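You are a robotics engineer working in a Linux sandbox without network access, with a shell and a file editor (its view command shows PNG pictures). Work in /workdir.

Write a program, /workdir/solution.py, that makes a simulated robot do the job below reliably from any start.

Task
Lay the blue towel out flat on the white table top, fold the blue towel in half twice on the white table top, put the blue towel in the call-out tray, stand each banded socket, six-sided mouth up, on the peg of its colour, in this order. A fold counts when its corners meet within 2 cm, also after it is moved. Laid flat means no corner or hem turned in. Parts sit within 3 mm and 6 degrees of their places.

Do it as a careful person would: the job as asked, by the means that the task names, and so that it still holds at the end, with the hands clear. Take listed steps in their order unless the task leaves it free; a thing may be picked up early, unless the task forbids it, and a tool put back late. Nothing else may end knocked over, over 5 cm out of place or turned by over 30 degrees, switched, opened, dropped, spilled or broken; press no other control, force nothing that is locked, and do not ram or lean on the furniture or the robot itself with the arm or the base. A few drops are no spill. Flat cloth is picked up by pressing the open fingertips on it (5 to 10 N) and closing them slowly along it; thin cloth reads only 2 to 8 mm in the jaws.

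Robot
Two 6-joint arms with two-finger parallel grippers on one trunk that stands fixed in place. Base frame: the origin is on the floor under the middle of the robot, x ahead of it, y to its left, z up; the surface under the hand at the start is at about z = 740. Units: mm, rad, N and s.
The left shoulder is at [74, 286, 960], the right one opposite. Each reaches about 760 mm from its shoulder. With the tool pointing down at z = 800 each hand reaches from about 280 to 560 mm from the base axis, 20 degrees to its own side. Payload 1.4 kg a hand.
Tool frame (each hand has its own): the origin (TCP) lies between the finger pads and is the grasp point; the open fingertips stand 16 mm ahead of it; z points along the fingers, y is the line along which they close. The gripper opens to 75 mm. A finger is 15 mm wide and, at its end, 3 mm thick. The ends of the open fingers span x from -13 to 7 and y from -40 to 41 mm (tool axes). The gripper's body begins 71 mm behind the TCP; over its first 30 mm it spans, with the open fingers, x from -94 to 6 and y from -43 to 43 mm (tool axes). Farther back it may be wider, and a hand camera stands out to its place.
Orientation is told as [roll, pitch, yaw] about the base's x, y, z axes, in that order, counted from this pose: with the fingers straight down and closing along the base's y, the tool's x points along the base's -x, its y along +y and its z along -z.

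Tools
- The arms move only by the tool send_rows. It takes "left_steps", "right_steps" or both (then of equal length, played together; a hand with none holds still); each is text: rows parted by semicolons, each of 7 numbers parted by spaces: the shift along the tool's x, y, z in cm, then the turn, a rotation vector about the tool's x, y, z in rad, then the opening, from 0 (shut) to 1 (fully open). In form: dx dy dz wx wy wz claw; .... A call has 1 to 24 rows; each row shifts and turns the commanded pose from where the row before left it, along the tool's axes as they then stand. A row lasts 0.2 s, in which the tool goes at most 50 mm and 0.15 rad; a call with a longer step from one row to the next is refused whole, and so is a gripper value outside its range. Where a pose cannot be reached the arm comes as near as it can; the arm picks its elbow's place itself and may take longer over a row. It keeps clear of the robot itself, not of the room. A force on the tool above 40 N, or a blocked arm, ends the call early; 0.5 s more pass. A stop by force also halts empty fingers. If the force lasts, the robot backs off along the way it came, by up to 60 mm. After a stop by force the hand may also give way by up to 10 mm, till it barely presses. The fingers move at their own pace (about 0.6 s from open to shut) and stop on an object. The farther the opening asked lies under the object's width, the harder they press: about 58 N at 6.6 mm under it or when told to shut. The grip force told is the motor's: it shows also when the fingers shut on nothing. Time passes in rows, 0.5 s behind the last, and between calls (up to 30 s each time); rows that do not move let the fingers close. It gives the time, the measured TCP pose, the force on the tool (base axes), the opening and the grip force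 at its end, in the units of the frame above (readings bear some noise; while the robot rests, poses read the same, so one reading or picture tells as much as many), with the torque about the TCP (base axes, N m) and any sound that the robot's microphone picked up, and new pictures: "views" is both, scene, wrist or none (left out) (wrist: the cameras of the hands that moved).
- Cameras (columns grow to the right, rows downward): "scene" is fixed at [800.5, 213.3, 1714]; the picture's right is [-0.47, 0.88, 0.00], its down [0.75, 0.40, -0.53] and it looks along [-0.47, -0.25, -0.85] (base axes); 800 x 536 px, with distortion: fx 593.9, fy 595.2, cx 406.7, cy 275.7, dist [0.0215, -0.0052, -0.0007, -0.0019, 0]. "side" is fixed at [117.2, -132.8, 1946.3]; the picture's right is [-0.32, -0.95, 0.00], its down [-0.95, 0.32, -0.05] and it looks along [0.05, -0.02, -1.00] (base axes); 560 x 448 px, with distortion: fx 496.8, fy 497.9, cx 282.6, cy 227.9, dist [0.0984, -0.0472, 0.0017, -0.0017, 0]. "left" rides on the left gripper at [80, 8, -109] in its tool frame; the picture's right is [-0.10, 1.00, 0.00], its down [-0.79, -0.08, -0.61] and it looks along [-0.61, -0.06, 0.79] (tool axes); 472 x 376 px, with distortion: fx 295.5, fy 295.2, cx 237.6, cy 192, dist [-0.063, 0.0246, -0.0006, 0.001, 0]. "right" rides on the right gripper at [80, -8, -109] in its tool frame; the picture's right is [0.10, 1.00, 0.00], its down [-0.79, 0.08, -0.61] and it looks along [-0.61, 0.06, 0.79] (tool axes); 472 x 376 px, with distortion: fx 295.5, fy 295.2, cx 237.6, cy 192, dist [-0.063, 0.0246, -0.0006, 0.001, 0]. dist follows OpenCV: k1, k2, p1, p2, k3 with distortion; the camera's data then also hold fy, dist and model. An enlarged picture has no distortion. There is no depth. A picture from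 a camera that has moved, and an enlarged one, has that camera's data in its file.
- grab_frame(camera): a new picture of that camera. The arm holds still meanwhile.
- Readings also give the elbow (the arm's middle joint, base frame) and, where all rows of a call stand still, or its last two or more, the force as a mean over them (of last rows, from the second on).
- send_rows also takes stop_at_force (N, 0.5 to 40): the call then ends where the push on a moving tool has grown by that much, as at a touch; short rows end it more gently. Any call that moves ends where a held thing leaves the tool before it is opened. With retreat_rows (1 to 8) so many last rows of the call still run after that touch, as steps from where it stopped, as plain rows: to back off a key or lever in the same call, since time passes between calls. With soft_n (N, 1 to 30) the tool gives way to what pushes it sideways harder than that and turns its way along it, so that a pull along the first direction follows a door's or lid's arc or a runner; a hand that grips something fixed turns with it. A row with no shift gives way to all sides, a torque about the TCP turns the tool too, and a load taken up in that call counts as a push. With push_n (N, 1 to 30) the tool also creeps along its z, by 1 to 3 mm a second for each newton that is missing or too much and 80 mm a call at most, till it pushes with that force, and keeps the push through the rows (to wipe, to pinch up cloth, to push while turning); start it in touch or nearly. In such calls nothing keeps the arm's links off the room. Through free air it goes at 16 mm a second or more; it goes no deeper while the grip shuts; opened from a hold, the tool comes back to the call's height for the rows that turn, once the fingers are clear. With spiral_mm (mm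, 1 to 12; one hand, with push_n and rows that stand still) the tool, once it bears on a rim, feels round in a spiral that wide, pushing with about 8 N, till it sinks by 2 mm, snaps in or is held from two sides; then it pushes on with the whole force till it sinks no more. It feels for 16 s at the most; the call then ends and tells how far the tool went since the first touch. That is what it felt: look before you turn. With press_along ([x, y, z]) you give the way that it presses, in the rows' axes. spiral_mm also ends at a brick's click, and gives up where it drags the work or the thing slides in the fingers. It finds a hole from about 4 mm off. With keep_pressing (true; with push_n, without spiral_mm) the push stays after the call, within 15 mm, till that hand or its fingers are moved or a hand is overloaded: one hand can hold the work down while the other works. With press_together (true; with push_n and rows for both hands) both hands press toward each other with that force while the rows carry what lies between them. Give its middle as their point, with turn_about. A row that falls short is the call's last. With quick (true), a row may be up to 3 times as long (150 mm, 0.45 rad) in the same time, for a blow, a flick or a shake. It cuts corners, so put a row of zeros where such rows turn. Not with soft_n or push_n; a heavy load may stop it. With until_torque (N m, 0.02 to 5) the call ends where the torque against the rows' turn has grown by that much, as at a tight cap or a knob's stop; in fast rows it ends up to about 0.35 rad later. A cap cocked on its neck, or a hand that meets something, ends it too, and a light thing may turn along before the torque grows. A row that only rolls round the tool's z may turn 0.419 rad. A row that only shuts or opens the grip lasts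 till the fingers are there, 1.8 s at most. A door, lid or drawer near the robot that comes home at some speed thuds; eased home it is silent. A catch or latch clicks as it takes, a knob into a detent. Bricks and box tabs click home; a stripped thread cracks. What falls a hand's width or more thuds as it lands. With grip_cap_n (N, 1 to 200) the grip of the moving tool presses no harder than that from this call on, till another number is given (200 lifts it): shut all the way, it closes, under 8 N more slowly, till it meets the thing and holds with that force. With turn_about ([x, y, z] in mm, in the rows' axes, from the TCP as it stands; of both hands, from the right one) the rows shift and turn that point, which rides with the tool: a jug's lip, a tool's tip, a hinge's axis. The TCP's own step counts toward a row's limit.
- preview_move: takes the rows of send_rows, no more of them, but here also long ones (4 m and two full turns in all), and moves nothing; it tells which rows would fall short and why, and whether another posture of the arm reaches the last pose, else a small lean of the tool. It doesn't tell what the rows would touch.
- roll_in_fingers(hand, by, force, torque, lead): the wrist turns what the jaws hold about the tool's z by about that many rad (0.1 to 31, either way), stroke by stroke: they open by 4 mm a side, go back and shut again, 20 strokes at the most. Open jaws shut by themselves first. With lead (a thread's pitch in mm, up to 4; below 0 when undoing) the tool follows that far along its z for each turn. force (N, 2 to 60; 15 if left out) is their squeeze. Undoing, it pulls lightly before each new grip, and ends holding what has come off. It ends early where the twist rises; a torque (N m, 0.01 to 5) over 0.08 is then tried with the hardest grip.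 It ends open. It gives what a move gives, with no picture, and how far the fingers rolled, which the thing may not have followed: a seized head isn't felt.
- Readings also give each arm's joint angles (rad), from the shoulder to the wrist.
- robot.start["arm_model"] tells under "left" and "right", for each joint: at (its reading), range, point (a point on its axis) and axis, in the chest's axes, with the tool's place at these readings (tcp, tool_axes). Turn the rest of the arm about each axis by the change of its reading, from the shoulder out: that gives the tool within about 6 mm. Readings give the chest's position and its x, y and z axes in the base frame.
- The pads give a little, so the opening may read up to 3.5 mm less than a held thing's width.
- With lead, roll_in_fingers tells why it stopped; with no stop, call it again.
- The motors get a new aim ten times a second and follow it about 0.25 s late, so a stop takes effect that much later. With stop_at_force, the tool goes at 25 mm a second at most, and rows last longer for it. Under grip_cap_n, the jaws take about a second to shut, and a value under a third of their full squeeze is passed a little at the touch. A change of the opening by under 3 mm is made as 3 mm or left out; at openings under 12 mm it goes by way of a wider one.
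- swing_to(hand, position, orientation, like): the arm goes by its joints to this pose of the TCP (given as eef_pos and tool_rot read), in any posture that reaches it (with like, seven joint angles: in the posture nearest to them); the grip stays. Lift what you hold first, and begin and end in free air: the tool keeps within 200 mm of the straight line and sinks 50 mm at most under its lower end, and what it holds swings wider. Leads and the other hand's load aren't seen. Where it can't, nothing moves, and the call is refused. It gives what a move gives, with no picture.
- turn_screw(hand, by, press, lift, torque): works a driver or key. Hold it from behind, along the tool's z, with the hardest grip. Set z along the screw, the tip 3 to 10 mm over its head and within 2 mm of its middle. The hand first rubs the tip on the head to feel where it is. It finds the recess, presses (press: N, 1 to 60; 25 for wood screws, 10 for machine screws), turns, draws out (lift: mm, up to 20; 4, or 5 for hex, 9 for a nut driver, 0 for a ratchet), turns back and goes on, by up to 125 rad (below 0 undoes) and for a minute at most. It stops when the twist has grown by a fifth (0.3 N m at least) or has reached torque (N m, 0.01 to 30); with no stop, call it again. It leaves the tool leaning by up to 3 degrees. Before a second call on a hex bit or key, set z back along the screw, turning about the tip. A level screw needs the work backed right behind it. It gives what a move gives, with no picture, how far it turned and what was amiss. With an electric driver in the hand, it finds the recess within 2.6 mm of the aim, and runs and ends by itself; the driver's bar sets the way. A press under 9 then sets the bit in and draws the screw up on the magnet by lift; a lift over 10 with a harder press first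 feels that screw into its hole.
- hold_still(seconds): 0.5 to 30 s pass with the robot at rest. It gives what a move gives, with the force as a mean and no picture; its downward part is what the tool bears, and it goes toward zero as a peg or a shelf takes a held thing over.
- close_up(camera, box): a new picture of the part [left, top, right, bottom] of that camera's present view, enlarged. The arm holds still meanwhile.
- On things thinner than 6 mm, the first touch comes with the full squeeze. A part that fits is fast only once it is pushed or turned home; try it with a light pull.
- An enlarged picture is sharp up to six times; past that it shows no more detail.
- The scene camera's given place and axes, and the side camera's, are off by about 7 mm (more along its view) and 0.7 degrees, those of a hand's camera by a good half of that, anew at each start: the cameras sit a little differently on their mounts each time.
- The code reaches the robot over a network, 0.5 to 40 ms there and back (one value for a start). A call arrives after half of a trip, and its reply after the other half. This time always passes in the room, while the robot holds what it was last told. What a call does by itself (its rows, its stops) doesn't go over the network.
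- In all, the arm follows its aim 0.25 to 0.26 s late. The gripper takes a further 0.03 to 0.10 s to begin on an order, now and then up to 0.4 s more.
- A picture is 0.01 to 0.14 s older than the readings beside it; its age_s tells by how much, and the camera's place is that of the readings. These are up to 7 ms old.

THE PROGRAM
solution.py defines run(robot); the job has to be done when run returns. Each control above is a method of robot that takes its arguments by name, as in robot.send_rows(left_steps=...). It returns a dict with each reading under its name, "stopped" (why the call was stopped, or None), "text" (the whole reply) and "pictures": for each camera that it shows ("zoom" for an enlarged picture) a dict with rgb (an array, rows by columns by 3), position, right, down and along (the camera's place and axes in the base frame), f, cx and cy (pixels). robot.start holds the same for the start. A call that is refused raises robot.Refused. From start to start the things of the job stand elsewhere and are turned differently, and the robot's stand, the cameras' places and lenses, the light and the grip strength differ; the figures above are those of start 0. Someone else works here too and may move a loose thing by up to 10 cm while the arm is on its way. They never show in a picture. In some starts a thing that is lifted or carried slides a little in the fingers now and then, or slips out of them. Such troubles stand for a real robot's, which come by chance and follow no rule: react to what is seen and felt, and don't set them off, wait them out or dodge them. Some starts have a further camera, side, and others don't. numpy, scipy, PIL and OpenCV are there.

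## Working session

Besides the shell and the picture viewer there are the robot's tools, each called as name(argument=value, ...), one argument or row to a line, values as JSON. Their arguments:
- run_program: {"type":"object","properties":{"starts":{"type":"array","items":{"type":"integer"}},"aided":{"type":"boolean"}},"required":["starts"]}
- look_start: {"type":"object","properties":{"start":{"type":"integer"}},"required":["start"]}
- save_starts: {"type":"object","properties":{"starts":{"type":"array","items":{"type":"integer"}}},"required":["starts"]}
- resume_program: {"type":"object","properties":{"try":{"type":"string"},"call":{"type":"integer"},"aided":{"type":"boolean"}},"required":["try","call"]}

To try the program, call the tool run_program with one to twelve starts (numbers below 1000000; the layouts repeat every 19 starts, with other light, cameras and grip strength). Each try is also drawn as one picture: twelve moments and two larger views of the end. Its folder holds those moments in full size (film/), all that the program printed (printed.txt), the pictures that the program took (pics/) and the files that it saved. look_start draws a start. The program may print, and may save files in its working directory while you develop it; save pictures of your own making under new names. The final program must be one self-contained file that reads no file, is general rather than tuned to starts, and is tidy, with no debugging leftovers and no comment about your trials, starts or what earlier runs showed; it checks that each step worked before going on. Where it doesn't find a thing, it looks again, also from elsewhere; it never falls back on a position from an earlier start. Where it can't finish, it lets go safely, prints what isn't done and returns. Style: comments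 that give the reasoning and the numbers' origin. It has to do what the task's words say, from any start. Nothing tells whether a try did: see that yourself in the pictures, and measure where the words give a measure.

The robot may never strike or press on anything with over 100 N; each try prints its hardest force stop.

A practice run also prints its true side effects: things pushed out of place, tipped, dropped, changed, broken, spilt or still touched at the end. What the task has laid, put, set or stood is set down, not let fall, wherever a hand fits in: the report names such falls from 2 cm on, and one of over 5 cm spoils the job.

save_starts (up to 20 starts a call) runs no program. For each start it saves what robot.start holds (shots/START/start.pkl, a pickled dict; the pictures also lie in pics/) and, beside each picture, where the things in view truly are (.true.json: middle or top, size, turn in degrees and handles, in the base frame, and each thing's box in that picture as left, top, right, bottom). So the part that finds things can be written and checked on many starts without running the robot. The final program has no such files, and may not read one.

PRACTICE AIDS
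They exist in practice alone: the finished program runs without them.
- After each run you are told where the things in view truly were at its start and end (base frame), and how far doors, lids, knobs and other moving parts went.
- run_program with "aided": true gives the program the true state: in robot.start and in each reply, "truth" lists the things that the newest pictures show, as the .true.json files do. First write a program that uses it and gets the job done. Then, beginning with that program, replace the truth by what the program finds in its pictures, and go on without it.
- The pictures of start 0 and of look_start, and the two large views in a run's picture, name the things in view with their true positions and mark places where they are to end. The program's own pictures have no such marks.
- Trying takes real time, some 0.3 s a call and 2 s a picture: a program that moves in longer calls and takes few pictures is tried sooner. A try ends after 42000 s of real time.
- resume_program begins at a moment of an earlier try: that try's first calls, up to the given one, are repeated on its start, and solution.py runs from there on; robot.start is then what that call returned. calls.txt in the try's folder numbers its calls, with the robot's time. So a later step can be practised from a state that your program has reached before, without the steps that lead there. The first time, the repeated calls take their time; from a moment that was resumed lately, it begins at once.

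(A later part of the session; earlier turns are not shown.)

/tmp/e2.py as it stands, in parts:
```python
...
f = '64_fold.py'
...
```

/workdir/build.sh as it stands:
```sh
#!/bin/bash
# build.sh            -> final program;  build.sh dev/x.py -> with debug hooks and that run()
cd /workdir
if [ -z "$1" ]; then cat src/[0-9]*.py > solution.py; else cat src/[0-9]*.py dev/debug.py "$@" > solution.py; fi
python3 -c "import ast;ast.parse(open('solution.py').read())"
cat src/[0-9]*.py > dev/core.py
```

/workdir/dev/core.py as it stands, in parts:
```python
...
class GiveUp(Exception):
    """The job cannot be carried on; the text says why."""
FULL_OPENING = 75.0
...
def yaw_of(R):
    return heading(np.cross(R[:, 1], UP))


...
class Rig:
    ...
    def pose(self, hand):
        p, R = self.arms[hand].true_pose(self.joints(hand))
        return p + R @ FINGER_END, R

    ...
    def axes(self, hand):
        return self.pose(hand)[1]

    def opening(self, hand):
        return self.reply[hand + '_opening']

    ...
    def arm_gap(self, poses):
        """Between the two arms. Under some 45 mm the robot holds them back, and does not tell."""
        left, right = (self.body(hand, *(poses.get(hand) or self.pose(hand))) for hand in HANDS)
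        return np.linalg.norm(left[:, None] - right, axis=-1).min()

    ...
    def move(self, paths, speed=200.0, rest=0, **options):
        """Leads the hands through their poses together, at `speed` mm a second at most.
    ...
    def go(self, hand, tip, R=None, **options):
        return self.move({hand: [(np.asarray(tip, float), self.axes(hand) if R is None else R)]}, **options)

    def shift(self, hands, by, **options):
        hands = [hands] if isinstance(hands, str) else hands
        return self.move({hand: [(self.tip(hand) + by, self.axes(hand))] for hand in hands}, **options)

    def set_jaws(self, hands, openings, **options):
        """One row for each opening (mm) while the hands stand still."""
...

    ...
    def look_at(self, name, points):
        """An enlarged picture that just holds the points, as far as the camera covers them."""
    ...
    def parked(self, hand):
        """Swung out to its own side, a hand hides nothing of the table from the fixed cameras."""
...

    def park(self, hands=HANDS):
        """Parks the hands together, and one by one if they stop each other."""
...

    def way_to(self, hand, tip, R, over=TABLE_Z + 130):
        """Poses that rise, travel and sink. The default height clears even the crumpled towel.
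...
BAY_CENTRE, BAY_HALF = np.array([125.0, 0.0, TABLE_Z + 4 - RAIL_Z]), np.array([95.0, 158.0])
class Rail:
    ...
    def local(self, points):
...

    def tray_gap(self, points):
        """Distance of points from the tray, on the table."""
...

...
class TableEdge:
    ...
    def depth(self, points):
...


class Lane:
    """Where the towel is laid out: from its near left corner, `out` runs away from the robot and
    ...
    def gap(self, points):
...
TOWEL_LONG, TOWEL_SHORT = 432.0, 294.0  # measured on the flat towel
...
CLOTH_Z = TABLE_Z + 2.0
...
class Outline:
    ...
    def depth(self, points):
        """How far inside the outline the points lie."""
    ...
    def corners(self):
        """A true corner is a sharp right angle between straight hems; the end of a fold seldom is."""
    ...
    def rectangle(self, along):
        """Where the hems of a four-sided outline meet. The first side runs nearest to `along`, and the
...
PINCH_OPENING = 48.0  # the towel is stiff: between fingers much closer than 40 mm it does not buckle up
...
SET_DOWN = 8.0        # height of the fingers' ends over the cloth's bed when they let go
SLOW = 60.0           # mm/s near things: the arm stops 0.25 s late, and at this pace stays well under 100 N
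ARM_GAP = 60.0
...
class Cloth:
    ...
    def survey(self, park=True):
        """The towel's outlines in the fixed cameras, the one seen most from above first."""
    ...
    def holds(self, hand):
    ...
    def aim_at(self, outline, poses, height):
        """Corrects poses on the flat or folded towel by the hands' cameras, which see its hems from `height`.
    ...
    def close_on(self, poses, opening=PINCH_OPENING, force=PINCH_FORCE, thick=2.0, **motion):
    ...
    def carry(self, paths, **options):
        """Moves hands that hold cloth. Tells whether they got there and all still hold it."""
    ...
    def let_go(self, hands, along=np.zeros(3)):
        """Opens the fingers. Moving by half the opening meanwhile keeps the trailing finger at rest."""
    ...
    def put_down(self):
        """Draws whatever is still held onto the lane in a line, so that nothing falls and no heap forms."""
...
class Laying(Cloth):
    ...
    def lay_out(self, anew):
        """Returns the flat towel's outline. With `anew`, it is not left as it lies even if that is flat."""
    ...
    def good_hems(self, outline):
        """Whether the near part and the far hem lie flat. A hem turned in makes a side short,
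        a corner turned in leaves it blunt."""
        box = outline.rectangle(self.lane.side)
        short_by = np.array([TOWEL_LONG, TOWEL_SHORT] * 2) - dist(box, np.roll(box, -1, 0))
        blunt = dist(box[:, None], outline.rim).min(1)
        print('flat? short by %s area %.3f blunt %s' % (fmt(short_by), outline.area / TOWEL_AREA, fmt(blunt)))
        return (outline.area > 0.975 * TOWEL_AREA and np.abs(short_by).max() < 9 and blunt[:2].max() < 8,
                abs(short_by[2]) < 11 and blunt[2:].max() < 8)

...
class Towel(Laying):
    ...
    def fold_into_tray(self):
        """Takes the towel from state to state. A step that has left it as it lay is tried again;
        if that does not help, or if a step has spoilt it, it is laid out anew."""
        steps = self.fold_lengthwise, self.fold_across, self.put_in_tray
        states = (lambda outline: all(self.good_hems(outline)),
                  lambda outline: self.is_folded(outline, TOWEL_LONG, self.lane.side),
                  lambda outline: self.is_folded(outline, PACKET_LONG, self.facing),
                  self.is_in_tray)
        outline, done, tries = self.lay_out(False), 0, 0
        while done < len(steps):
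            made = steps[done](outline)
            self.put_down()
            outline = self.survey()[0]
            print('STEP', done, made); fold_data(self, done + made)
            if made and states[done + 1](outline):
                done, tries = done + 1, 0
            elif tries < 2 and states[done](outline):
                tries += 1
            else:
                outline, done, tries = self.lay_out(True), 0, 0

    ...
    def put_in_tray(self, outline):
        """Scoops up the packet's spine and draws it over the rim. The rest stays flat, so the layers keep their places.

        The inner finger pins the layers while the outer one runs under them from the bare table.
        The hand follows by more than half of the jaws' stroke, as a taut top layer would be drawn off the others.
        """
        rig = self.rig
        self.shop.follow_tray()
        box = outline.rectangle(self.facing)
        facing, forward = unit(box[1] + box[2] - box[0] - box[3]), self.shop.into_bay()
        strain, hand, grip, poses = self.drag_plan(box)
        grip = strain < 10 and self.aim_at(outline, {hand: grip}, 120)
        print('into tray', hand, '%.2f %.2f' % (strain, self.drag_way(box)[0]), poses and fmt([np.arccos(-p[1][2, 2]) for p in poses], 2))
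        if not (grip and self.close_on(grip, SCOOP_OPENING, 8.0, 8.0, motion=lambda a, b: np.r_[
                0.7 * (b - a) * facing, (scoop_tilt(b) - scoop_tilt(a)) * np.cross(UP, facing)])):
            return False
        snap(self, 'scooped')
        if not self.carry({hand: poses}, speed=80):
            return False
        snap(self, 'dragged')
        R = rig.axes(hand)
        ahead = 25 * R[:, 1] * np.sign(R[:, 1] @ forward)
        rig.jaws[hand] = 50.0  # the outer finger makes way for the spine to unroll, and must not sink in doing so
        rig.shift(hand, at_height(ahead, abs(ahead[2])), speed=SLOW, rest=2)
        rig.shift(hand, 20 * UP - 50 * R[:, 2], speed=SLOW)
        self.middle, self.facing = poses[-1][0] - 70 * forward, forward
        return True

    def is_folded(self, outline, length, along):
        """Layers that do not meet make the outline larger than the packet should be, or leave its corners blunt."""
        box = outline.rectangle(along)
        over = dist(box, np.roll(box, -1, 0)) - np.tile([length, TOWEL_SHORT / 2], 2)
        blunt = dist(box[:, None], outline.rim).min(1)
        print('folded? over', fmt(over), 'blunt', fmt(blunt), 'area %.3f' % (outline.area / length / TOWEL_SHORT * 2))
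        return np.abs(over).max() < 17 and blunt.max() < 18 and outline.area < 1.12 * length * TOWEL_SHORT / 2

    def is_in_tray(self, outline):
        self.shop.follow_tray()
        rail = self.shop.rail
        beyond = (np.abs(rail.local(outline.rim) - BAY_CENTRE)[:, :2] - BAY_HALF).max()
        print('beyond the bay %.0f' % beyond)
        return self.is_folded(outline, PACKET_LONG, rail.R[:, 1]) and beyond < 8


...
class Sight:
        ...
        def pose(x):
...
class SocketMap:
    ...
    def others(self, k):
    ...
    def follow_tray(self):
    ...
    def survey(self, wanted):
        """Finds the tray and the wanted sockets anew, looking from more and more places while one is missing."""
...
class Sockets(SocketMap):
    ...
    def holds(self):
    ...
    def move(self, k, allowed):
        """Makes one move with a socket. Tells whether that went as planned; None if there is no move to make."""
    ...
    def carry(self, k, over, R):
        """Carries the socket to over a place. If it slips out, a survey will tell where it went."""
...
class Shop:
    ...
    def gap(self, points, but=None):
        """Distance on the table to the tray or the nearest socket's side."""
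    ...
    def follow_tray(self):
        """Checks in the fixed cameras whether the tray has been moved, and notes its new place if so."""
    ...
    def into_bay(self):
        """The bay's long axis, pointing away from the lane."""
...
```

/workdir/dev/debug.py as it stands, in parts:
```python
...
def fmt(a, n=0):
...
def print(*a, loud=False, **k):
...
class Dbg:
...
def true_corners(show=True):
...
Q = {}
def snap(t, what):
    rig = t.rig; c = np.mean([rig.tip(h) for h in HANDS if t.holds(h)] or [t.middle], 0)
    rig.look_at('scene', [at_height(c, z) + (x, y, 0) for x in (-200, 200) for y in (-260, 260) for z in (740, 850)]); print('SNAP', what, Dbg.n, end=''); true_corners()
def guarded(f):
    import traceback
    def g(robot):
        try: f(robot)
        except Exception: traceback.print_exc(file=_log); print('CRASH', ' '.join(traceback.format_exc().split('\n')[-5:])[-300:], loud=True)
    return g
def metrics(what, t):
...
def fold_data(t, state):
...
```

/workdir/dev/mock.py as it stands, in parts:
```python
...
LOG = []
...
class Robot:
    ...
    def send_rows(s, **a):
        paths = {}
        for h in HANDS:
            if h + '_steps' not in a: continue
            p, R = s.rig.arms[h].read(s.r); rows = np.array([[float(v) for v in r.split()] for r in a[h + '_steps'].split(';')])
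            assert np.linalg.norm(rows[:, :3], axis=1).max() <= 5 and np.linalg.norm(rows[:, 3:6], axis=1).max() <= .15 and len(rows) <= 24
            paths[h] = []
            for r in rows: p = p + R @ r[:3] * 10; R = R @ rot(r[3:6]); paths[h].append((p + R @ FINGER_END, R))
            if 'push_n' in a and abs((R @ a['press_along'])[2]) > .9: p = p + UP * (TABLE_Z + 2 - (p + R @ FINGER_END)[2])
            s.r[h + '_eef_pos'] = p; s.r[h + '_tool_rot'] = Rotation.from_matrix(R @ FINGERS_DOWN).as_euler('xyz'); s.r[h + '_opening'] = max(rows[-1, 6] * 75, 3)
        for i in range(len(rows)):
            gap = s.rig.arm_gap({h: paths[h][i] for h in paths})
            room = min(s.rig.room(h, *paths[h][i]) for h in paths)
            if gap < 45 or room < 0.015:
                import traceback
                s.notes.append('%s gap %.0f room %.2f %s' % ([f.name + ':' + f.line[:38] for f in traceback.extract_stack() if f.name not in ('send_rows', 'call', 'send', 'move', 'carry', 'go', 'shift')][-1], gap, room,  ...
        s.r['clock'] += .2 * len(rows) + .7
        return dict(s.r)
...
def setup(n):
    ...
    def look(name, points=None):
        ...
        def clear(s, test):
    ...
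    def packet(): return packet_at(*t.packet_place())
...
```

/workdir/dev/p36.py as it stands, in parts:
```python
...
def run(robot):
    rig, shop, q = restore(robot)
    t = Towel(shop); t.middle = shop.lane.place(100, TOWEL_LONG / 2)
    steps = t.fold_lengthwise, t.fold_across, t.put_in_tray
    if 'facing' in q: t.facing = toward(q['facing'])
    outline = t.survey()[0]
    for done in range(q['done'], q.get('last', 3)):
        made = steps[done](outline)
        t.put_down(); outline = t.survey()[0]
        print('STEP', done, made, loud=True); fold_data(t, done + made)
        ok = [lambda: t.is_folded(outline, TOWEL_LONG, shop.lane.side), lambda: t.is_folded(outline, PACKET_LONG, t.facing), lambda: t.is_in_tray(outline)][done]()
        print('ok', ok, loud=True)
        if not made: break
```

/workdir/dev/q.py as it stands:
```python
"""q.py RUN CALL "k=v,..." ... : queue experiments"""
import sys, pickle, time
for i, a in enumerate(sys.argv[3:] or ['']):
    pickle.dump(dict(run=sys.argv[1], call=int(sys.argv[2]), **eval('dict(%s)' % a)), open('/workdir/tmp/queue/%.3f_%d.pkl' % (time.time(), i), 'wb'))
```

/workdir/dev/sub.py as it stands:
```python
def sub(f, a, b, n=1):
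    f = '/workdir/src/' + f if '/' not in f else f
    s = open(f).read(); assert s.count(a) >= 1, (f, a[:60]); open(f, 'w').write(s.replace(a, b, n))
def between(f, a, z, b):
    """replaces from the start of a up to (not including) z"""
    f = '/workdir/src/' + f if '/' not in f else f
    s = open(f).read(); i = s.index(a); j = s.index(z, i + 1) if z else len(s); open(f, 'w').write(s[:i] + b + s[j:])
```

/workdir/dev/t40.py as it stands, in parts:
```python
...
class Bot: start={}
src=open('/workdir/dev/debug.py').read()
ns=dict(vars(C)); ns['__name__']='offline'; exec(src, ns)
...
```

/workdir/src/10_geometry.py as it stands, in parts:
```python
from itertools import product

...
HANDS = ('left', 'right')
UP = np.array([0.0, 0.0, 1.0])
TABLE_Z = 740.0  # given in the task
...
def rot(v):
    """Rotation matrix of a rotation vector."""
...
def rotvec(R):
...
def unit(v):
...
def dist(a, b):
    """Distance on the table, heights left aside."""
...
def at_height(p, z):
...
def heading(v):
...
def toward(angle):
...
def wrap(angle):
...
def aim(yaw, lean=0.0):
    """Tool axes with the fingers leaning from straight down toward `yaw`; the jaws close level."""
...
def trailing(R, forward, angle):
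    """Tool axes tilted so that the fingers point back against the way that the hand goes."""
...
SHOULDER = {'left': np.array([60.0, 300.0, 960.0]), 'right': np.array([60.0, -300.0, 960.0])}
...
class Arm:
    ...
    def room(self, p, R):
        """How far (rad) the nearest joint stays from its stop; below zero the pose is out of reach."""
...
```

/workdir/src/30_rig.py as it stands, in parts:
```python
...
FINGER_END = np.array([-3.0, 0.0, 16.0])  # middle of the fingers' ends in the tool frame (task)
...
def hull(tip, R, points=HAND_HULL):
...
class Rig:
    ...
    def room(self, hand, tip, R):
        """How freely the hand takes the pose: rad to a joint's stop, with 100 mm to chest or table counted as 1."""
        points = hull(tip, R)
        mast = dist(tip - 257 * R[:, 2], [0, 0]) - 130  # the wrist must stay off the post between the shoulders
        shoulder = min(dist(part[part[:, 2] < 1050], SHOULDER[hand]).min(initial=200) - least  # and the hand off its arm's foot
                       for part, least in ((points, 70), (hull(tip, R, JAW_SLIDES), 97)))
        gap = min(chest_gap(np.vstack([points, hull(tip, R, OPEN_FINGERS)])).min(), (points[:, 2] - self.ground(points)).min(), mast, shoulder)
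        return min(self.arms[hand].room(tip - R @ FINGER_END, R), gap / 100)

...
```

```bash
cd /workdir && cat > src/64_fold.py <<'E'


# ----------------------------------------------------------------------------------------------
# Planning the folds and the way into the tray
# ----------------------------------------------------------------------------------------------

PACKET_LONG, PACKET_WIDE = TOWEL_LONG / 2, TOWEL_SHORT / 2
END_INSET = 22.0  # from the short hems to the pinches of the first fold
DROP = (TOWEL_SHORT - PINCH_OPENING) / 2  # how far the halves hang under these pinches
# The right hand holds the first crease this far from the short hem, and reaches this far over it.
CREASE_GRIP = np.array([28.0, 24.0])
CREASE_LEAN = 0.3  # sets the hand askew on the crease, which later keeps it off the left hand
CORNER_GRIP = np.array([32.0, 22.0])  # the left hand holds the corners this far from the short and the long hems
EAR_SLOPE = 1.05  # of the short hem, as it hangs from the right hand
SCOOP_OPENING, SCOOP_DEEP = 55.0, 35.0
SCOOP_ASIDE = 35.0  # from the spine's middle toward the open side, so that the pull runs to the corners
TRAILER = 110.0  # from the grip on the spine to the middle of what drags on the table
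# What the cloth lets a hand's yaw, lean and share of roll be off, the least first.
LEEWAY = sorted(product(np.arange(-4, 5) * 0.15, np.arange(-4, 3) * 0.1, (0, 0.12, 0.25)), key=lambda off: np.abs(off) @ [1, 1, 1.6])


def face(yaw, lean, roll=0.0):
    """Like aim(), with the hand rolled about its fingers: at a quarter turn they close over and under the cloth."""
    return aim(yaw, lean) @ rot([0, 0, roll])


def scoop_axes(yaw, lean, facing, layers, opening):
    """Tilted so that the outer fingertip runs on the table while the inner one bears on the layers."""
    return trailing(aim(yaw, lean), facing, layers / max(opening, 11.5))


class Bed:
    """Where the folded towel lies: from the first crease's left end, `along` that crease and `out` to the hems."""

    def __init__(self, corner, along):
        self.corner, self.along, self.out = at_height(corner, TABLE_Z), along, np.cross(UP, along)

    def place(self, along, out, up=0.0):
        return self.corner + along * self.along + out * self.out + up * UP


class FoldPlans:
    """The hands' ways for a bed. Each plan comes with its strain: about the radians by which the arms'
    reach keeps the hands off their best poses, and infinity where there is no way."""

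    def __init__(self, shop):
        self.shop, self.rig = shop, shop.rig

    def best_bed(self):
        """The second fold needs both hands at the strip's left end. Only a strip that slants away
        from the chest leaves them the room."""
        shop, choices = self.shop, []
        for out, side, yaw in product(range(50, 160, 20), range(-100, 120, 20), np.radians([-85, -75, -65, -55])):
            bed = Bed(shop.lane.place(out, side), toward(yaw))
            swept = np.array([bed.place(along, out) for along in np.linspace(-5, TOWEL_LONG + 5, 9) for out in (-5, 70, 140, 205)])
            if shop.gap(swept).min() > 12 and shop.edge.depth(swept).min() > 15:
                choices.append((self.landing(bed)[0], bed))
        best = (np.inf, None)
        for strain, bed in sorted(choices, key=lambda choice: choice[0]):
            for plan in (self.handover, self.first_fold, self.into_tray):
                strain += plan(bed)[0] if strain < best[0] else 0
            best = min(best, (strain, bed), key=lambda choice: choice[0])
        if best[1] is None:
            raise GiveUp('there is no place on the table where both hands can fold the towel')
        print('bed', '%.2f' % best[0], fmt(best[1].corner), '%.0f' % np.degrees(heading(best[1].along)), fmt([p(best[1])[0] for p in (self.landing, self.handover, self.first_fold, self.into_tray)], 2))
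        return best[1]

    def stances(self, hand, tip, yaw, lean, roll=0.0, count=1):
        """Strains and poses near the wanted one that the hand can take, the nearest first."""
        near = ((np.abs(off) @ [1, 1, 1.6], (tip, face(yaw + off[0], lean + off[1], roll * (1 - off[2])))) for off in LEEWAY if roll or not off[2])
        return list(islice((choice for choice in near if self.rig.room(hand, *choice[1]) > 0.05), count)) or [(np.inf, (tip, face(yaw, lean, roll)))]

    def side_by_side(self, lefts, rights):
        """Strain and poses of the two stances that keep the arms apart."""
        def strain(left, right):
            return left[0] + right[0] + max(ARM_GAP + 10 - self.rig.arm_gap({'left': left[1], 'right': right[1]}), 0) / 15

        right = min(rights, key=lambda right: strain(lefts[0], right))
        left = min(lefts, key=lambda left: strain(left, right))
        return strain(left, right), {'left': left[1], 'right': right[1]}

    def first_fold(self, bed, leans=(0.4, 0.3)):
        """Strain and poses that lower the hanging halves and draw them toward the robot, crease first.

        The fingers trail where the arm needs that for its reach.
        """
        paths, strain = {}, 0.0
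        for hand, along, lean in zip(HANDS, (END_INSET, TOWEL_LONG - END_INSET), leans):
            paths[hand], R = [], aim(heading(bed.along), lean)
            for out, up in ((216, DROP + 37), (216, DROP + 18), (136, DROP - 16), (36, 24), (16, SET_DOWN + 2)):
                tip = bed.place(along, out, up)
                trail = next((t for t in np.arange(0, 0.9, 0.1) if self.rig.room(hand, tip, trailing(R, -bed.out, t)) > 0.05), None)
                if trail is None:
                    return np.inf, None
                paths[hand].append((tip, trailing(R, -bed.out, trail)))
                strain += trail / 6
        return strain, paths

    def handover(self, bed):
        """Strain, the right hand's way up with the strip's end, and the left hand's pose at the hanging corners.

        On the way the right hand turns the short hem toward the left shoulder, as the left arm
        reaches the strip's middle only with its fingers pointing straight out.
        """
        best = (np.inf, None, None)
        for along in (PACKET_LONG, 200, 185, 170):
            top = bed.place(along, 30, 185)
            turned, held = self.stances('right', top, heading(SHOULDER['left'] - top) - 0.5, 0.6 + CREASE_LEAN)[0]
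            short, taken = self.at_corners(*self.ear(*held))
            best = min(best, (turned / 2 + short + (PACKET_LONG - along) / 60, held, taken), key=lambda choice: choice[0])
        if best[1] is None:
            return best
        # The cloth hangs straight down from a hand that rises as fast as it advances, and does not tug at the rest.
        start = TOWEL_LONG - CREASE_GRIP[0]
        way = [self.stances('right', bed.place(start - up + 8, CREASE_GRIP[1], up), heading(bed.out) + yaw, lean)[0]
               for up, yaw, lean in ((40, -1.3, 0.4), (90, -0.7, 0.6), (140, -0.1, 0.8))]
        return best[0] + max(strain for strain, _ in way) / 2, [pose for _, pose in way] + [best[1]], best[2]

    @staticmethod
    def ear(tip, R):
        """Where the two corners hang from the right fingers, and the way that the short hem runs there."""
        way = toward(yaw_of(R) + 0.1)
        hem = np.cos(EAR_SLOPE) * way - np.sin(EAR_SLOPE) * UP
        return tip + np.hypot(PACKET_WIDE - CREASE_GRIP[1], CREASE_GRIP[0]) * hem, hem

    def at_corners(self, corner, hem):
        """Strain and pose of the left hand with the hanging corners between its fingers."""
        long_hem = unit(np.cross(np.cross(UP, hem), hem) * -1)
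        long_hem *= -np.sign(long_hem[2])
        return self.stances('left', corner + CORNER_GRIP[0] * long_hem - CORNER_GRIP[1] * hem, heading(-hem), 1.2)[0]

    def carrying(self, bed, along, up, roll=1.0):
        """Strain and poses of both hands with the short hem between them, `along` from the strip's left end."""
        left = bed.place(along + CORNER_GRIP[0], PACKET_WIDE - CORNER_GRIP[1], up)
        right = bed.place(along + CREASE_GRIP[0], CREASE_GRIP[1], up + 8)
        return self.side_by_side(self.stances('left', left, heading(bed.along) - 0.2, 0.9, roll * np.pi / 2, 25),
                                 self.stances('right', right, heading(bed.out) + CREASE_LEAN, 0.9, -roll * np.pi / 2, 25))

    def landing(self, bed):
        return self.carrying(bed, 0, 12)

    def drag_way(self, bed):
        """The fingers' way with the spine, round in an arc and over the tray's near rim into the bay.

        The packet follows like a trailer. Lists the fingers' place and the packet's heading.
        """
        forward, step = self.shop.into_bay(), 10.0
        wall = at_height(self.shop.rail.place(BAY_CENTRE) - BAY_HALF[1] * forward + 28 * np.cross(UP, forward), TABLE_Z)
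        tip, course = bed.place(PACKET_LONG - SCOOP_DEEP - 15, PACKET_WIDE / 2 + SCOOP_ASIDE), heading(bed.along)
        tail, way, last = tip - TRAILER * bed.along, [], PACKET_LONG - SCOOP_DEEP + 22
        while (tip - wall) @ forward < last and len(way) < 150:
            ahead = wall + ((tip - wall) @ forward + 50) * forward
            turn = (heading(ahead - tip) - course + 2) % (2 * np.pi) - 2  # a U-turn goes round the far side
            course += np.clip(turn, -step / 60, step / 60)
            tip = tip + step * toward(course)
            tail = tip - TRAILER * unit(tip - tail)
            # The rim is 28 mm high, and the spine droops beside the fingers.
            up = np.interp((tip - wall) @ forward, [-110, -45, 20, 90, last - 20, last], [28, 48, 56, 52, 42, 22])
            way.append((tip + up * UP, heading(tip - tail)))
        return way[::-1][::4][::-1]

    def into_tray(self, bed):
        """Strain, hand, spot and yaw and lean for the scoop, and poses into the bay."""
        rig, shop, way, best = self.rig, self.shop, self.drag_way(bed), (np.inf, None, None, None)
        tails = np.array([tip - TRAILER * toward(course) for tip, course in way])
        crossing = np.abs(shop.rail.tray_gap(tails) - 60).argmin()
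        strain = 4 * abs(wrap(way[crossing][1] - heading(shop.into_bay()))) + sum(dist(tails, place).min() < 115 for place in shop.sockets.values())
        spot = bed.place(PACKET_LONG - SCOOP_DEEP + SCOOP_OPENING / 2, PACKET_WIDE / 2 + SCOOP_ASIDE)
        for hand, turn in product(HANDS, (-np.pi / 2, np.pi / 2)):
            yaw = heading(bed.along) + turn
            for lean in (0, 0.1, -0.1, 0.2, -0.2, 0.3, -0.3, 0.4, -0.4, 0.5, 0.6):
                first, last = (scoop_axes(yaw, lean, bed.along, 4, opening) for opening in (SCOOP_OPENING, 0))
                if min(rig.room(hand, spot, first), rig.room(hand, spot + 120 * UP, first), rig.room(hand, spot - 45 * bed.along, last)) > 0.06:
                    steps = [self.drawing(hand, tip, course, turn) for tip, course in way]
                    best = min(best, (strain + 2 * abs(lean) + max(off for off, _ in steps), hand, (spot, yaw, lean), [pose for _, pose in steps]),
                               key=lambda choice: choice[0])
                    break
        return best

    def drawing(self, hand, tip, course, turn):
        """Strain and pose of a hand that draws the packet. It leans outward and lags in its turn as its reach needs."""
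        tipping = np.cross(unit(at_height(tip - SHOULDER[hand], 0)), UP)
        for lean, lag in sorted(product(np.arange(0, 1.0, 0.1), np.arange(0, 0.8, 0.15)), key=sum):
            R = rot(tipping * lean) @ trailing(aim(course + turn - lag), toward(course), 0.3)
            if self.rig.room(hand, tip, R) > 0.05:
                return lean + lag, (tip, R)
        return np.inf, None


# ----------------------------------------------------------------------------------------------
# Folding the towel and putting it in the tray
# ----------------------------------------------------------------------------------------------

class Towel(Laying):
    def __init__(self, shop):
        super().__init__(shop)
        self.plans = FoldPlans(shop)
        self.along = shop.lane.side  # the way that the towel's long hems run

    def fold_into_tray(self):
        """Takes the towel from state to state. A step that has left it as it lay is tried again;
        if that does not help, or if a step has spoilt it, it is laid out anew."""
        steps = self.fold_lengthwise, self.fold_across, self.put_in_tray
        states = (lambda outline: all(self.good_hems(outline)),
                  lambda outline: self.is_folded(outline, TOWEL_LONG),
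                  lambda outline: self.is_folded(outline, PACKET_LONG),
                  self.is_in_tray)
        outline, done, tries = self.lay_out(False), 0, 0
        while done < len(steps):
            made = steps[done](outline)
            self.put_down()
            outline = self.survey()[0]
            print('STEP', done, made); fold_data(self, done + made)
            if made and states[done + 1](outline):
                done, tries = done + 1, 0
            elif tries < 2 and states[done](outline):
                tries += 1
            else:
                outline, done, tries = self.lay_out(True), 0, 0

    def fold_lengthwise(self, outline):
        """Both hands pinch the towel along its middle and lift it: the ridge becomes the crease,
        and the halves hang corner to corner. Then it is laid on the table again."""
        rig, bed = self.rig, self.plans.best_bed()
        box = outline.rectangle(self.lane.side)
        ends = np.array([box[0] + box[3], box[1] + box[2]]) / 2
        along = unit(ends[1] - ends[0])
        spots = ends + np.outer([END_INSET, -END_INSET], along)
        # A hand keeps one lean all the way, so as not to wring the crease.
        leans = [[lean for lean in np.arange(0, 0.81, 0.05) if all(rig.room(hand, spot + up * UP, aim(heading(along), lean)) > 0.06 for up in (0, 90))]
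                 for hand, spot in zip(HANDS, spots)]
        strain, leans = min(((self.plans.first_fold(bed, pair)[0] + sum(pair), pair) for pair in product(*leans)), default=(np.inf, None))
        print('fold1', strain, leans)
        grips = strain < np.inf and self.aim_at(outline, {hand: (spot, aim(heading(along), lean)) for hand, spot, lean in zip(HANDS, spots, leans)}, 100)
        if not (grips and self.close_on(grips)):
            return False
        if not self.carry({hand: [(at_height(rig.tip(hand), CLOTH_Z + DROP + 40), rig.axes(hand))] for hand in HANDS}, speed=100):
            return False
        spare = dist(*spots) - (TOWEL_LONG - 2 * END_INSET)
        paths = self.plans.first_fold(bed, leans)[1]
        paths['right'] = [(tip + spare * bed.along, R) for tip, R in paths['right']]
        if not self.carry(paths, speed=100):
            return False
        self.let_go(HANDS, -bed.out)
        self.middle, self.along = bed.place(TOWEL_LONG / 2, PACKET_WIDE / 2), bed.along
        return True

    def bed_of(self, outline):
        box = outline.rectangle(self.along)
        return Bed(box[0], unit(box[1] + box[2] - box[0] - box[3])), box

    def scoop(self, outline, hand, spot, yaw, lean, facing, layers, opening, follow):
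        """Takes all layers at a folded edge: the inner finger pins them while the outer one runs under them
        from the bare table. The hand follows the outer finger by the share `follow` of the jaws' stroke."""
        def motion(a, b):
            before, after = (scoop_axes(yaw, lean, facing, layers, gap) for gap in (a, b))
            return np.r_[follow * (b - a) * facing, rotvec(after @ before.T)]

        grip = self.aim_at(outline, {hand: (spot, scoop_axes(yaw, lean, facing, layers, opening))}, 120)
        return bool(grip) and self.close_on(grip, opening, 7.5, 2.0 * layers, motion=motion)

    def fold_across(self, outline):
        """The right hand lifts the strip's right end by the crease, the left hand takes the two corners
        that hang from it, and together they lay this end on the other one."""
        rig, plans = self.rig, self.plans
        bed, box = self.bed_of(outline)
        strain, way_up, _ = plans.handover(bed)
        print('fold2', fmt(bed.corner), '%.0f' % np.degrees(heading(bed.along)), fmt([strain, plans.landing(bed)[0]], 2))
        spot = box[1] - CREASE_GRIP[0] * bed.along + 7.5 * bed.out
        lean = next((lean for lean in np.arange(CREASE_LEAN, 0.65, 0.05)
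                     if all(rig.room('right', spot + up * UP, aim(heading(bed.along), lean)) > 0.08 for up in (0, 90))), None)
        if lean is None or strain + plans.landing(bed)[0] == np.inf:
            return False
        if not (self.scoop(outline, 'right', spot, heading(bed.along), lean, -bed.out, 3, 45.0, 0.5)
                and self.carry({'right': way_up}, speed=100, rest=3)):
            return False
        snap(self, 'up', bed)
        if not self.take_corners():
            return False
        snap(self, 'taken', bed)
        for along, up, roll in ((125, 145, 0.75), (60, 85, 1), (12, 38, 1), (0, 12, 1)):
            strain, poses = plans.carrying(bed, along, up, roll)
            print('carry', '%.2f' % strain, 'gap %.0f' % rig.arm_gap(poses))
            if not self.carry({hand: [pose] for hand, pose in poses.items()}, speed=100 if up > 50 else SLOW):
                return False
            snap(self, 'at%d' % up, bed)
        for hand in ('right', 'left'):
            self.slip_out(hand)
        self.middle = bed.place(PACKET_LONG / 2, PACKET_WIDE / 2)
        return True

    def take_corners(self):
        rig, plans = self.rig, self.plans
        strain, (tip, R) = plans.at_corners(*plans.ear(*rig.pose('right')))
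        rig.jaws['left'] = FULL_OPENING
        rig.move({'left': rig.way_to('left', tip - 80 * R[:, 2], R, TABLE_Z + 150)}, speed=240, rest=1)
        rig.look('left'); snap(self, 'before', None)
        rig.go('left', tip, R, speed=SLOW, rest=1)
        rig.look('left'); snap(self, 'astride', None)
        rig.set_jaws('left', [50, 25, 10, 0, 0])
        rig.look('left')
        return all(map(self.holds, HANDS))

    def slip_out(self, hand):
        """Opens the fingers a little, the lower one staying where it is, and draws them out from the layers."""
        rig, R = self.rig, self.rig.axes(hand)
        rig.jaws[hand] = 16.0
        rig.shift(hand, 6 * R[:, 1] * np.sign(R[2, 1]), rest=2)
        rig.shift(hand, -25 * R[:, 2] - 25 * unit(at_height(R[:, 2], 0)), speed=SLOW)
        rig.park([hand])

    def put_in_tray(self, outline):
        """Scoops up the packet's spine and draws it over the rim. The rest stays flat, so the layers keep their places.

        The hand follows by more than half of the jaws' stroke, as a taut top layer would be drawn off the others.
        """
        rig = self.rig
        self.shop.follow_tray()
        box = outline.rectangle(self.along)
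        along, forward = unit(box[1] + box[2] - box[0] - box[3]), self.shop.into_bay()
        strain, hand, grip, poses = self.plans.into_tray(Bed((box[1] + box[2]) / 2 - PACKET_LONG * along - PACKET_WIDE / 2 * np.cross(UP, along), along))
        print('into tray', hand, '%.2f' % strain)
        if not (hand and self.scoop(outline, hand, *grip, along, 4, SCOOP_OPENING, 0.7)):
            return False
        snap(self, 'scooped')
        if not self.carry({hand: poses}, speed=80):
            return False
        snap(self, 'dragged')
        R = rig.axes(hand)
        ahead = 25 * R[:, 1] * np.sign(R[:, 1] @ forward)
        rig.jaws[hand] = 50.0  # the outer finger makes way for the spine to unroll, and must not sink in doing so
        rig.shift(hand, at_height(ahead, abs(ahead[2])), speed=SLOW, rest=2)
        rig.shift(hand, 20 * UP - 50 * R[:, 2], speed=SLOW)
        self.middle, self.along = poses[-1][0] - 70 * forward, forward
        return True

    def is_folded(self, outline, length):
        """Layers that do not meet make the outline larger than the packet should be, or leave its corners blunt."""
        box = outline.rectangle(self.along)
        over = dist(box, np.roll(box, -1, 0)) - np.tile([length, TOWEL_SHORT / 2], 2)
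        blunt = dist(box[:, None], outline.rim).min(1)
        print('folded? over', fmt(over), 'blunt', fmt(blunt), 'area %.3f' % (outline.area / length / TOWEL_SHORT * 2))
        return np.abs(over).max() < 17 and blunt.max() < 18 and outline.area < 1.12 * length * TOWEL_SHORT / 2

    def is_in_tray(self, outline):
        self.shop.follow_tray()
        rail = self.shop.rail
        beyond = (np.abs(rail.local(outline.rim) - BAY_CENTRE)[:, :2] - BAY_HALF).max()
        print('beyond the bay %.0f' % beyond)
        return self.is_folded(outline, PACKET_LONG) and beyond < 8
E
cat > /tmp/e.py <<'E'
import sys; sys.path.insert(0,'/workdir/dev')
from sub import *
sub('10_geometry.py','import product','import islice, product')
sub('64_fold.py',"""        long_hem = unit(np.cross(np.cross(UP, hem), hem) * -1)
        long_hem *= -np.sign(long_hem[2])
""","""        long_hem = unit(hem * hem[2] - UP)
""")
between('/workdir/dev/debug.py','def snap(','def guarded','''def snap(t, what, bed=None):
    rig = t.rig; c = np.mean([rig.tip(h) for h in HANDS if t.holds(h)] or [t.middle], 0)
    rig.look_at('scene', [at_height(c, z) + (x, y, 0) for x in (-150, 150) for y in (-200, 200) for z in (740, 880)])
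    Dbg.bed = bed = bed or getattr(Dbg, 'bed', None); c = true_corners(False)
    if bed is None or c is None: print('SNAP', what, Dbg.n, end=''); return true_corners()
    A = np.array([bed.along, bed.out, UP]); f = lambda p: fmt((p - bed.corner) @ A.T)
    print('SNAP', what, Dbg.n, f(c), ' '.join('%s%s o%.1f' % (h[0], f(rig.tip(h)), rig.opening(h)) for h in HANDS if dist(rig.tip(h), rig.parked(h)[0]) > 40), 'gap %.0f' % rig.arm_gap({}), loud=Q.get('loud', False))
''')
sub('/workdir/dev/p36.py',"t.is_folded(outline, TOWEL_LONG, shop.lane.side)","t.is_folded(outline, TOWEL_LONG)")
sub('/workdir/dev/p36.py',"t.is_folded(outline, PACKET_LONG, t.facing)","t.is_folded(outline, PACKET_LONG)")
sub('/workdir/dev/p36.py',"if 'facing' in q: t.facing = toward(q['facing'])","if 'along' in q: t.along = toward(np.radians(q['along']))")
sub('/workdir/dev/p36.py',"fold_data(t, done + made)","metrics('state%d' % (done + made), t); snap(t, 'end%d' % done)")
E
python3 /tmp/e.py && ./build.sh dev/p36.py && cd dev && cat > t54.py <<'E'
from mock import *
for n in map(int, sys.argv[1:]):
    robot, rig, shop = setup(n); shop.lane = Lane(shop.rail, shop.edge, []); shop.sockets = {k: p for k, p in shop.sockets.items() if shop.lane.gap(p) > 65}
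    P = FoldPlans(shop); t0 = time.time(); LOG.clear()
    try: bed = P.best_bed()
    except GiveUp as e: print(n, e); continue
    print(n, LOG[-1], '%.0fs' % (time.time() - t0), 'gaps', [round(rig.arm_gap(P.carrying(bed, *a)[1])) for a in ((125, 145, 0.75), (60, 85, 1), (12, 38, 1), (0, 12, 1))], P.into_tray(bed)[1], 'top', fmt((P.handover(bed)[1][-1][0] - bed.corner) @ bed.along))
E
python3 t54.py 0 2 7 5
```

```text
0 bed 1.83 [354,-145,740] -85 [0.44,0.22,0.48,0.68] 15s gaps [78, 74, 70, 72] right top 216
2 bed 2.75 [295,100,740] -65 [1.14,0.0,0.18,1.43] 69s gaps [79, 70, 73, 77] left top 216
7 there is no place on the table where both hands can fold the towel
5 bed 5.64 [245,-210,740] -85 [3.25,0.65,0.37,1.37] 20s gaps [62, 46, 51, 37] right top 216
```

```bash
cd /workdir/dev && cat > t55.py <<'E'
from mock import *
from itertools import product
for n in map(int, sys.argv[1:]):
    robot, rig, shop = setup(n); shop.lane = Lane(shop.rail, shop.edge, []); shop.sockets = {k: p for k, p in shop.sockets.items() if shop.lane.gap(p) > 65}
    P = FoldPlans(shop); rows = []
    for out, side, yaw in product(range(50, 160, 20), range(-100, 120, 20), np.radians([-85, -75, -65, -55])):
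        bed = Bed(shop.lane.place(out, side), toward(yaw))
        swept = np.array([bed.place(along, out) for along in np.linspace(-5, TOWEL_LONG + 5, 9) for out in (-5, 70, 140, 205)])
        if shop.gap(swept).min() > 12 and shop.edge.depth(swept).min() > 15: rows.append((P.landing(bed)[0], P.handover(bed)[0], P.first_fold(bed)[0], bed))
    rows.sort(key=lambda r: sum(r[:3]))
    for r in rows[:7]:
        bed = r[3]; way = P.drag_way(bed)
        print(n, fmt(bed.corner), '%.0f' % np.degrees(heading(bed.along)), fmt(r[:3], 2), 'gap %.0f' % rig.arm_gap(P.landing(bed)[1]), '%.2f' % P.into_tray(bed)[0])
    bed = rows[0][3]
    for tip, c in P.drag_way(bed): print('   ', fmt(tip), '%.0f' % np.degrees(c), fmt([P.drawing(h, tip, c, t)[0] for h in HANDS for t in (-np.pi/2, np.pi/2)], 2))
E
python3 t55.py 7 5
```

```text
7 [287,-169,740] -85 [0.93,0.3,0.35] gap 69 inf
7 [283,-209,740] -65 [0.55,0.64,0.52] gap 73 inf
7 [265,-187,740] -65 [1.24,0.22,0.28] gap 74 inf
7 [285,-189,740] -75 [0.84,0.55,0.42] gap 69 inf
7 [267,-167,740] -85 [1.64,0.18,0.27] gap 62 inf
7 [263,-207,740] -55 [1.57,0.28,0.28] gap 67 inf
7 [265,-187,740] -75 [1.44,0.4,0.32] gap 71 inf
    [416,-344,768] -83 [inf,inf,inf,0.0]
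    [445,-370,768] -71 [inf,inf,inf,0.0]
    [484,-373,768] -54 [inf,inf,inf,0.0]
    [517,-351,768] -34 [inf,inf,0.0,0.1]
    [528,-313,768] -13 [inf,inf,0.1,0.1]
    [521,-274,772] 7 [inf,inf,0.1,0.1]
    [521,-234,781] 27 [inf,inf,0.2,0.1]
    [534,-196,789] 39 [0.9,inf,0.2,0.1]
    [555,-162,794] 44 [0.9,inf,0.4,0.2]
    [581,-132,795] 46 [0.9,inf,0.5,0.4]
    [608,-102,792] 46 [0.9,inf,0.6,0.5]
    [636,-73,788] 46 [0.9,inf,0.8,0.7]
    [664,-45,784] 46 [1.35,inf,0.9,0.8]
    [692,-17,762] 46 [inf,inf,1.65,inf]
5 [245,-210,740] -85 [3.25,0.65,0.37] gap 37 1.37
5 [245,-190,740] -85 [3.59,0.57,0.28] gap 35 1.60
5 [245,-210,740] -65 [4.59,0.55,0.28] gap 18 2.05
5 [245,-230,740] -65 [4.32,0.69,0.48] gap 25 1.67
5 [245,-230,740] -85 [3.85,0.92,inf] gap 29 1.18
5 [245,-230,740] -75 [3.37,0.87,inf] gap 39 1.35
5 [245,-250,740] -85 [4.4,1.32,inf] gap 26 1.01
    [370,-376,768] -84 [inf,inf,inf,0.0]
    [394,-406,768] -75 [inf,inf,inf,0.0]
    [433,-415,768] -58 [inf,inf,inf,0.0]
    [468,-399,768] -39 [inf,inf,0.0,0.0]
    [486,-364,768] -18 [inf,inf,0.0,0.0]
    [491,-324,770] 3 [inf,inf,0.0,0.0]
    [507,-288,781] 19 [inf,inf,0.1,0.0]
    [531,-255,790] 29 [inf,inf,0.2,0.1]
    [557,-225,795] 35 [inf,inf,0.3,0.2]
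    [584,-196,794] 38 [inf,inf,0.4,0.3]
    [612,-168,792] 40 [inf,inf,0.6,0.4]
    [640,-139,787] 42 [inf,inf,0.7,0.6]
    [669,-111,783] 43 [inf,inf,0.8,0.7]
    [697,-82,762] 43 [inf,inf,1.05,0.9]
```

```bash
cd /workdir && cat > /tmp/e.py <<'E'
import sys; sys.path.insert(0,'/workdir/dev')
from sub import *
sub('64_fold.py',"((216, DROP + 37), (216, DROP + 18), (136,","((190, DROP + 37), (186, DROP + 12), (136,")
sub('64_fold.py',"for out in (-5, 70, 140, 205)]","for out in (-5, 60, 120, 182)]")
sub('64_fold.py',"product(range(50, 160, 20), range(-100, 120, 20), np.radians([-85, -75, -65, -55]))","product(range(70, 140, 20), range(-100, 60, 20), np.radians([-85, -75, -65]))")
sub('64_fold.py',"product(np.arange(0, 1.0, 0.1), np.arange(0, 0.8, 0.15))","product(np.arange(0, 1.25, 0.1), np.arange(0, 0.8, 0.15))")
sub('64_fold.py',"[28, 48, 56, 52, 42, 22]","[28, 48, 56, 52, 42, 26]")
sub('30_rig.py',"""        points = hull(tip, R)
        mast =""","""        joints = self.arms[hand].room(tip - R @ FINGER_END, R)
        if joints < 0:
            return joints
        points = hull(tip, R)
        mast =""")
sub('30_rig.py',"return min(self.arms[hand].room(tip - R @ FINGER_END, R), gap / 100)","return min(joints, gap / 100)")
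sub('/workdir/dev/t55.py',"(-5, 70, 140, 205)","(-5, 60, 120, 182)")
sub('/workdir/dev/t55.py',"    for tip, c in P.drag","    if 0:\n      for tip, c in P.drag")
E
python3 /tmp/e.py && ./build.sh dev/p36.py && cd dev && python3 t54.py 0 2 7 5; python3 t55.py 5; python3 - <<'E'
from mock import *
import cProfile, pstats
robot, rig, shop = setup(2); shop.lane = Lane(shop.rail, shop.edge, []); shop.sockets = {}
P = FoldPlans(shop); cProfile.run('P.best_bed()', '/tmp/prof'); pstats.Stats('/tmp/prof').sort_stats('cumtime').print_stats(22)
E
```

```text
0 bed 1.96 [314,-149,740] -75 [0.78,0.12,0.3,0.76] 4s gaps [83, 81, 72, 79] right top 216
2 bed 2.70 [295,100,740] -65 [1.14,0.0,0.13,1.43] 21s gaps [79, 70, 73, 77] left top 216
7 bed 2.45 [285,-189,740] -65 [0.8,0.28,0.35,1.02] 6s gaps [70, 69, 72, 76] right top 216
5 bed 3.93 [265,-190,740] -85 [1.64,0.44,0.3,1.54] 6s gaps [75, 69, 66, 62] right top 200
5 [265,-190,740] -85 [1.64,0.44,0.3] gap 62 1.54
5 [265,-170,740] -75 [1.91,0.3,0.18] gap 58 2.35
5 [265,-210,740] -65 [1.96,0.6,0.37] gap 62 2.00
5 [265,-210,740] -85 [2.14,0.77,0.35] gap 48 1.29
5 [265,-210,740] -75 [2.44,0.59,0.37] gap 55 1.46
5 [245,-170,740] -85 [3.1,0.3,0.18] gap 44 1.88
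5 [245,-170,740] -75 [3.41,0.25,0.1] gap 38 2.24
Sat Jan  2 03:26:32 2027    /tmp/prof

         24329962 function calls (24329954 primitive calls) in 31.791 seconds

   Ordered by: cumulative time
   List reduced from 163 to 22 due to restriction <22>

   ncalls  tottime  percall  cumtime  percall filename:lineno(function)
        1    0.000    0.000   31.791   31.791 {built-in method builtins.exec}
        1    0.000    0.000   31.791   31.791 <string>:1(<module>)
        1    0.009    0.009   31.791   31.791 /workdir/dev/core.py:1561(best_bed)
       92    0.040    0.000   20.371    0.221 /workdir/dev/core.py:1673(into_tray)
    82964    0.409    0.000   20.312    0.000 /workdir/dev/core.py:315(room)
    92760    0.365    0.000   18.660    0.000 /workdir/dev/core.py:136(motor_joints)
    82964    0.221    0.000   17.358    0.000 /workdir/dev/core.py:140(room)
     1894    0.318    0.000   17.212    0.009 /workdir/dev/core.py:1691(drawing)
       97    0.000    0.000   10.232    0.105 /workdir/dev/core.py:1650(landing)
       97    0.004    0.000   10.232    0.105 /workdir/dev/core.py:1643(carrying)
    92760    0.789    0.000    9.206    0.000 /workdir/dev/core.py:126(joint_error)
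    92760    3.016    0.000    9.089    0.000 /workdir/dev/core.py:87(joints_for)
   102556    3.322    0.000    6.973    0.000 /workdir/dev/core.py:77(chain)
     1206    0.009    0.000    6.503    0.005 /workdir/dev/core.py:1580(stances)
     7019    0.034    0.000    6.494    0.001 /workdir/dev/core.py:1583(<genexpr>)
   701464    0.507    0.000    5.635    0.000 /workdir/dev/core.py:18(rot)
   129724    0.059    0.000    4.920    0.000 {built-in method builtins.min}
   701464    4.712    0.000    4.712    0.000 {Rodrigues}
       97    0.001    0.000    4.182    0.043 /workdir/dev/core.py:1585(side_by_side)
     4898    0.014    0.000    4.173    0.001 /workdir/dev/core.py:1587(strain)
```

```bash
cd /workdir; cd dev && rm -f ../tmp/queue/* && python3 q.py 065_start7 150 "done=0,last=2,loud=True"
```

```text
(no output)
```

resume_program(
  try="065_start7",
  call=150,
  aided=true,
)

```text
start 7: the program ran to its end; ended at 435 s after 70 calls; force stops 0; side effects: none; picture: runs/089_start7/film.png
truly, at the start (base frame, mm): blue towel middle [397.0, -260.0, 768.0], its own corners [[517.0, -193.0, 741.0], [432.0, -250.0, 741.0], [251.0, -316.0, 741.0], [350.0, -186.0, 741.0]], 20% lying open; white table top top [304.0, -474.0, 740.0], turned 45.0 degrees; call-out tray top [678.0, -70.0, 744.0], turned -135.0 degrees; red banded socket middle [430.0, 8.0, 755.0], turned -157.0 degrees; blue banded socket middle [424.0, -40.0, 755.0], turned -175.0 degrees; green banded socket middle [297.0, -60.0, 755.0], turned 97.0 degrees; yellow banded socket middle [515.0, 65.0, 755.0], turned 95.0 degrees; purple banded socket middle [566.0, 163.0, 755.0], turned -68.0 degrees; orange banded socket middle [576.0, 218.0, 755.0], turned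 37.0 degrees; white banded socket middle [487.0, 116.0, 755.0], turned -174.0 degrees; black banded socket middle [262.0, -85.0, 755.0], turned -33.0 degrees; pink banded socket middle [656.0, 210.0, 755.0], turned -67.0 degrees
truly, at the end (base frame, mm): blue towel middle [382.0, -233.0, 748.0], its own corners [[449.0, -98.0, 741.0], [446.0, -164.0, 744.0], [455.0, -164.0, 742.0], [454.0, -168.0, 741.0]], 28% lying open; white table top top [304.0, -474.0, 740.0], turned 45.0 degrees; call-out tray top [678.0, -70.0, 744.0], turned -135.0 degrees; red banded socket middle [430.0, 8.0, 755.0], turned -157.0 degrees; blue banded socket middle [424.0, -40.0, 755.0], turned -175.0 degrees; green banded socket middle [297.0, -60.0, 755.0], turned 97.0 degrees; yellow banded socket middle [515.0, 65.0, 755.0], turned 95.0 degrees; purple banded socket middle [566.0, 163.0, 755.0], turned -68.0 degrees; orange banded socket middle [576.0, 218.0, 755.0], turned 37.0 degrees; white banded socket middle [487.0, 116.0, 755.0], turned -174.0 degrees; black banded socket middle [262.0, -85.0, 755.0], turned -33.0 degrees; pink banded socket middle [656.0, 210.0, 755.0], turned -67.0 degrees; folded orange t-shirt middle [-190.0, -785.0, 769.0], turned -134.0 degrees; folded orange t-shirt middle [-174.0, -793.0, 749.0], turned -136.0 degrees
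EXP {'run': '065_start7', 'call': 150, 'done': 0, 'last': 2, 'loud': True}
STEP 0 True
RES state1 t351 #175 open 0.52 d01 6 d23 5 d03 436 d12 435 d02 441 d13 430
ok True
SNAP up 188 [[131,7,101],[179,29,73],[21,149,3],[25,148,1]] r[216,30,185] o2.3 gap 631
SNAP before 193 [[134,5,101],[179,30,73],[21,149,3],[25,148,1]] l[122,54,113] o75.1 r[216,30,185] o2.3 gap 136
SNAP astride 197 [[180,-7,95],[179,30,73],[21,149,3],[25,148,1]] l[192,32,76] o75.1 r[216,30,185] o2.3 gap 84
SNAP taken 201 [[192,29,91],[176,34,73],[22,149,3],[25,148,1]] l[191,32,73] o2.9 r[216,30,185] o2.3 gap 85
SNAP at145 203 [[154,101,153],[147,125,150],[21,148,3],[25,148,1]] l[159,123,148] o2.6 r[153,25,154] o2.3 gap 84
SNAP at85 205 [[84,104,87],[79,128,89],[21,148,3],[24,148,1]] l[91,124,84] o2.6 r[87,24,93] o2.3 gap 70
SNAP at38 207 [[34,106,40],[29,130,42],[20,148,3],[24,148,1]] l[42,126,38] o2.6 r[43,26,46] o2.3 gap 83
SNAP at12 209 [[30,108,22],[23,132,22],[21,148,3],[24,148,1]] l[36,127,15] o2.9 r[26,23,21] o2.3 gap 75
STEP 1 True
RES state2 t435 #219 open 0.28 d01 66 d23 4 d03 70 d12 9 d02 66 d13 9
SNAP end1 220 [[-46,149,1],[20,140,4],[20,149,2],[24,148,1]]  gap 640
ok True
```

```bash
cd /workdir/dev && python3 m.py ../tmp/a.png 4 480 $(ls ../runs/089_start7/v*.png | awk -F/ '{n=substr($NF,2,3)+0; if (n>=188) print}') && grep -n "bed\|fold1\|fold2\|carry\|folded\|#2[01]" ../runs/089_start7/log.txt | cut -c1-200
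```

```text
4:bed 2.19 [306,-161,740] -85 [0.6,0.12,0.32,1.15]
5:fold1 0.8 (np.float64(0.4), np.float64(0.0))
30:folded? over [-1,0,2,2] blunt [2,0,5,3] area 1.010
32:fold2 [307,-155,740] -85 [0.12,0.6]
51:carry 0.20 gap 86
52:  #202 t408 r10 l [443,-303,888] F[4,-5,0] o2.6 g11 | r [345,-306,894] F[3,-1,2] o2.3 g54 
54:carry 0.56 gap 70
55:  #204 t409 r5 l [439,-236,824] F[-4,3,0] o2.6 g11 | r [338,-240,833] F[-1,-2,2] o2.3 g54 
57:carry 0.79 gap 84
58:  #206 t412 r6 l [436,-187,778] F[-1,0,1] o2.6 g10 | r [337,-196,786] F[0,0,-4] o2.3 g55 
60:carry 0.60 gap 74
61:  #208 t413 r4 l [437,-181,755] F[-4,4,1] o2.9 g12 | r [332,-179,761] F[-1,0,-4] o2.3 g54 
63:  #210 t414 r2 r [335,-178,765] F[-1,0,-3] o16.5 g0 
64:  #211 t416 r7 r [301,-189,835] F[2,2,-1] o16.5 g0 
65:  #212 t421 r24 r [167,-508,922] F[-1,2,-2] o75.1 g0 
66:  #213 t423 r8 r [51,-562,950] F[-1,4,-2] o75.1 g0 
67:  #214 t424 r2 l [438,-184,758] F[-2,2,1] o15.7 g0 
68:  #215 t426 r4 l [443,-140,771] F[3,-4,-3] o15.7 g0 
69:  #216 t431 r24 l [435,475,879] F[2,1,1] o75.1 g0 
70:  #217 t435 r17 l [56,561,952] F[0,-3,-1] o75.1 g0 
74:RES state2 t435 #219 open 0.28 d01 66 d23 4 d03 70 d12 9 d02 66 d13 9
76:folded? over [9,1,16,-4] blunt [11,3,3,7] area 1.058
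```

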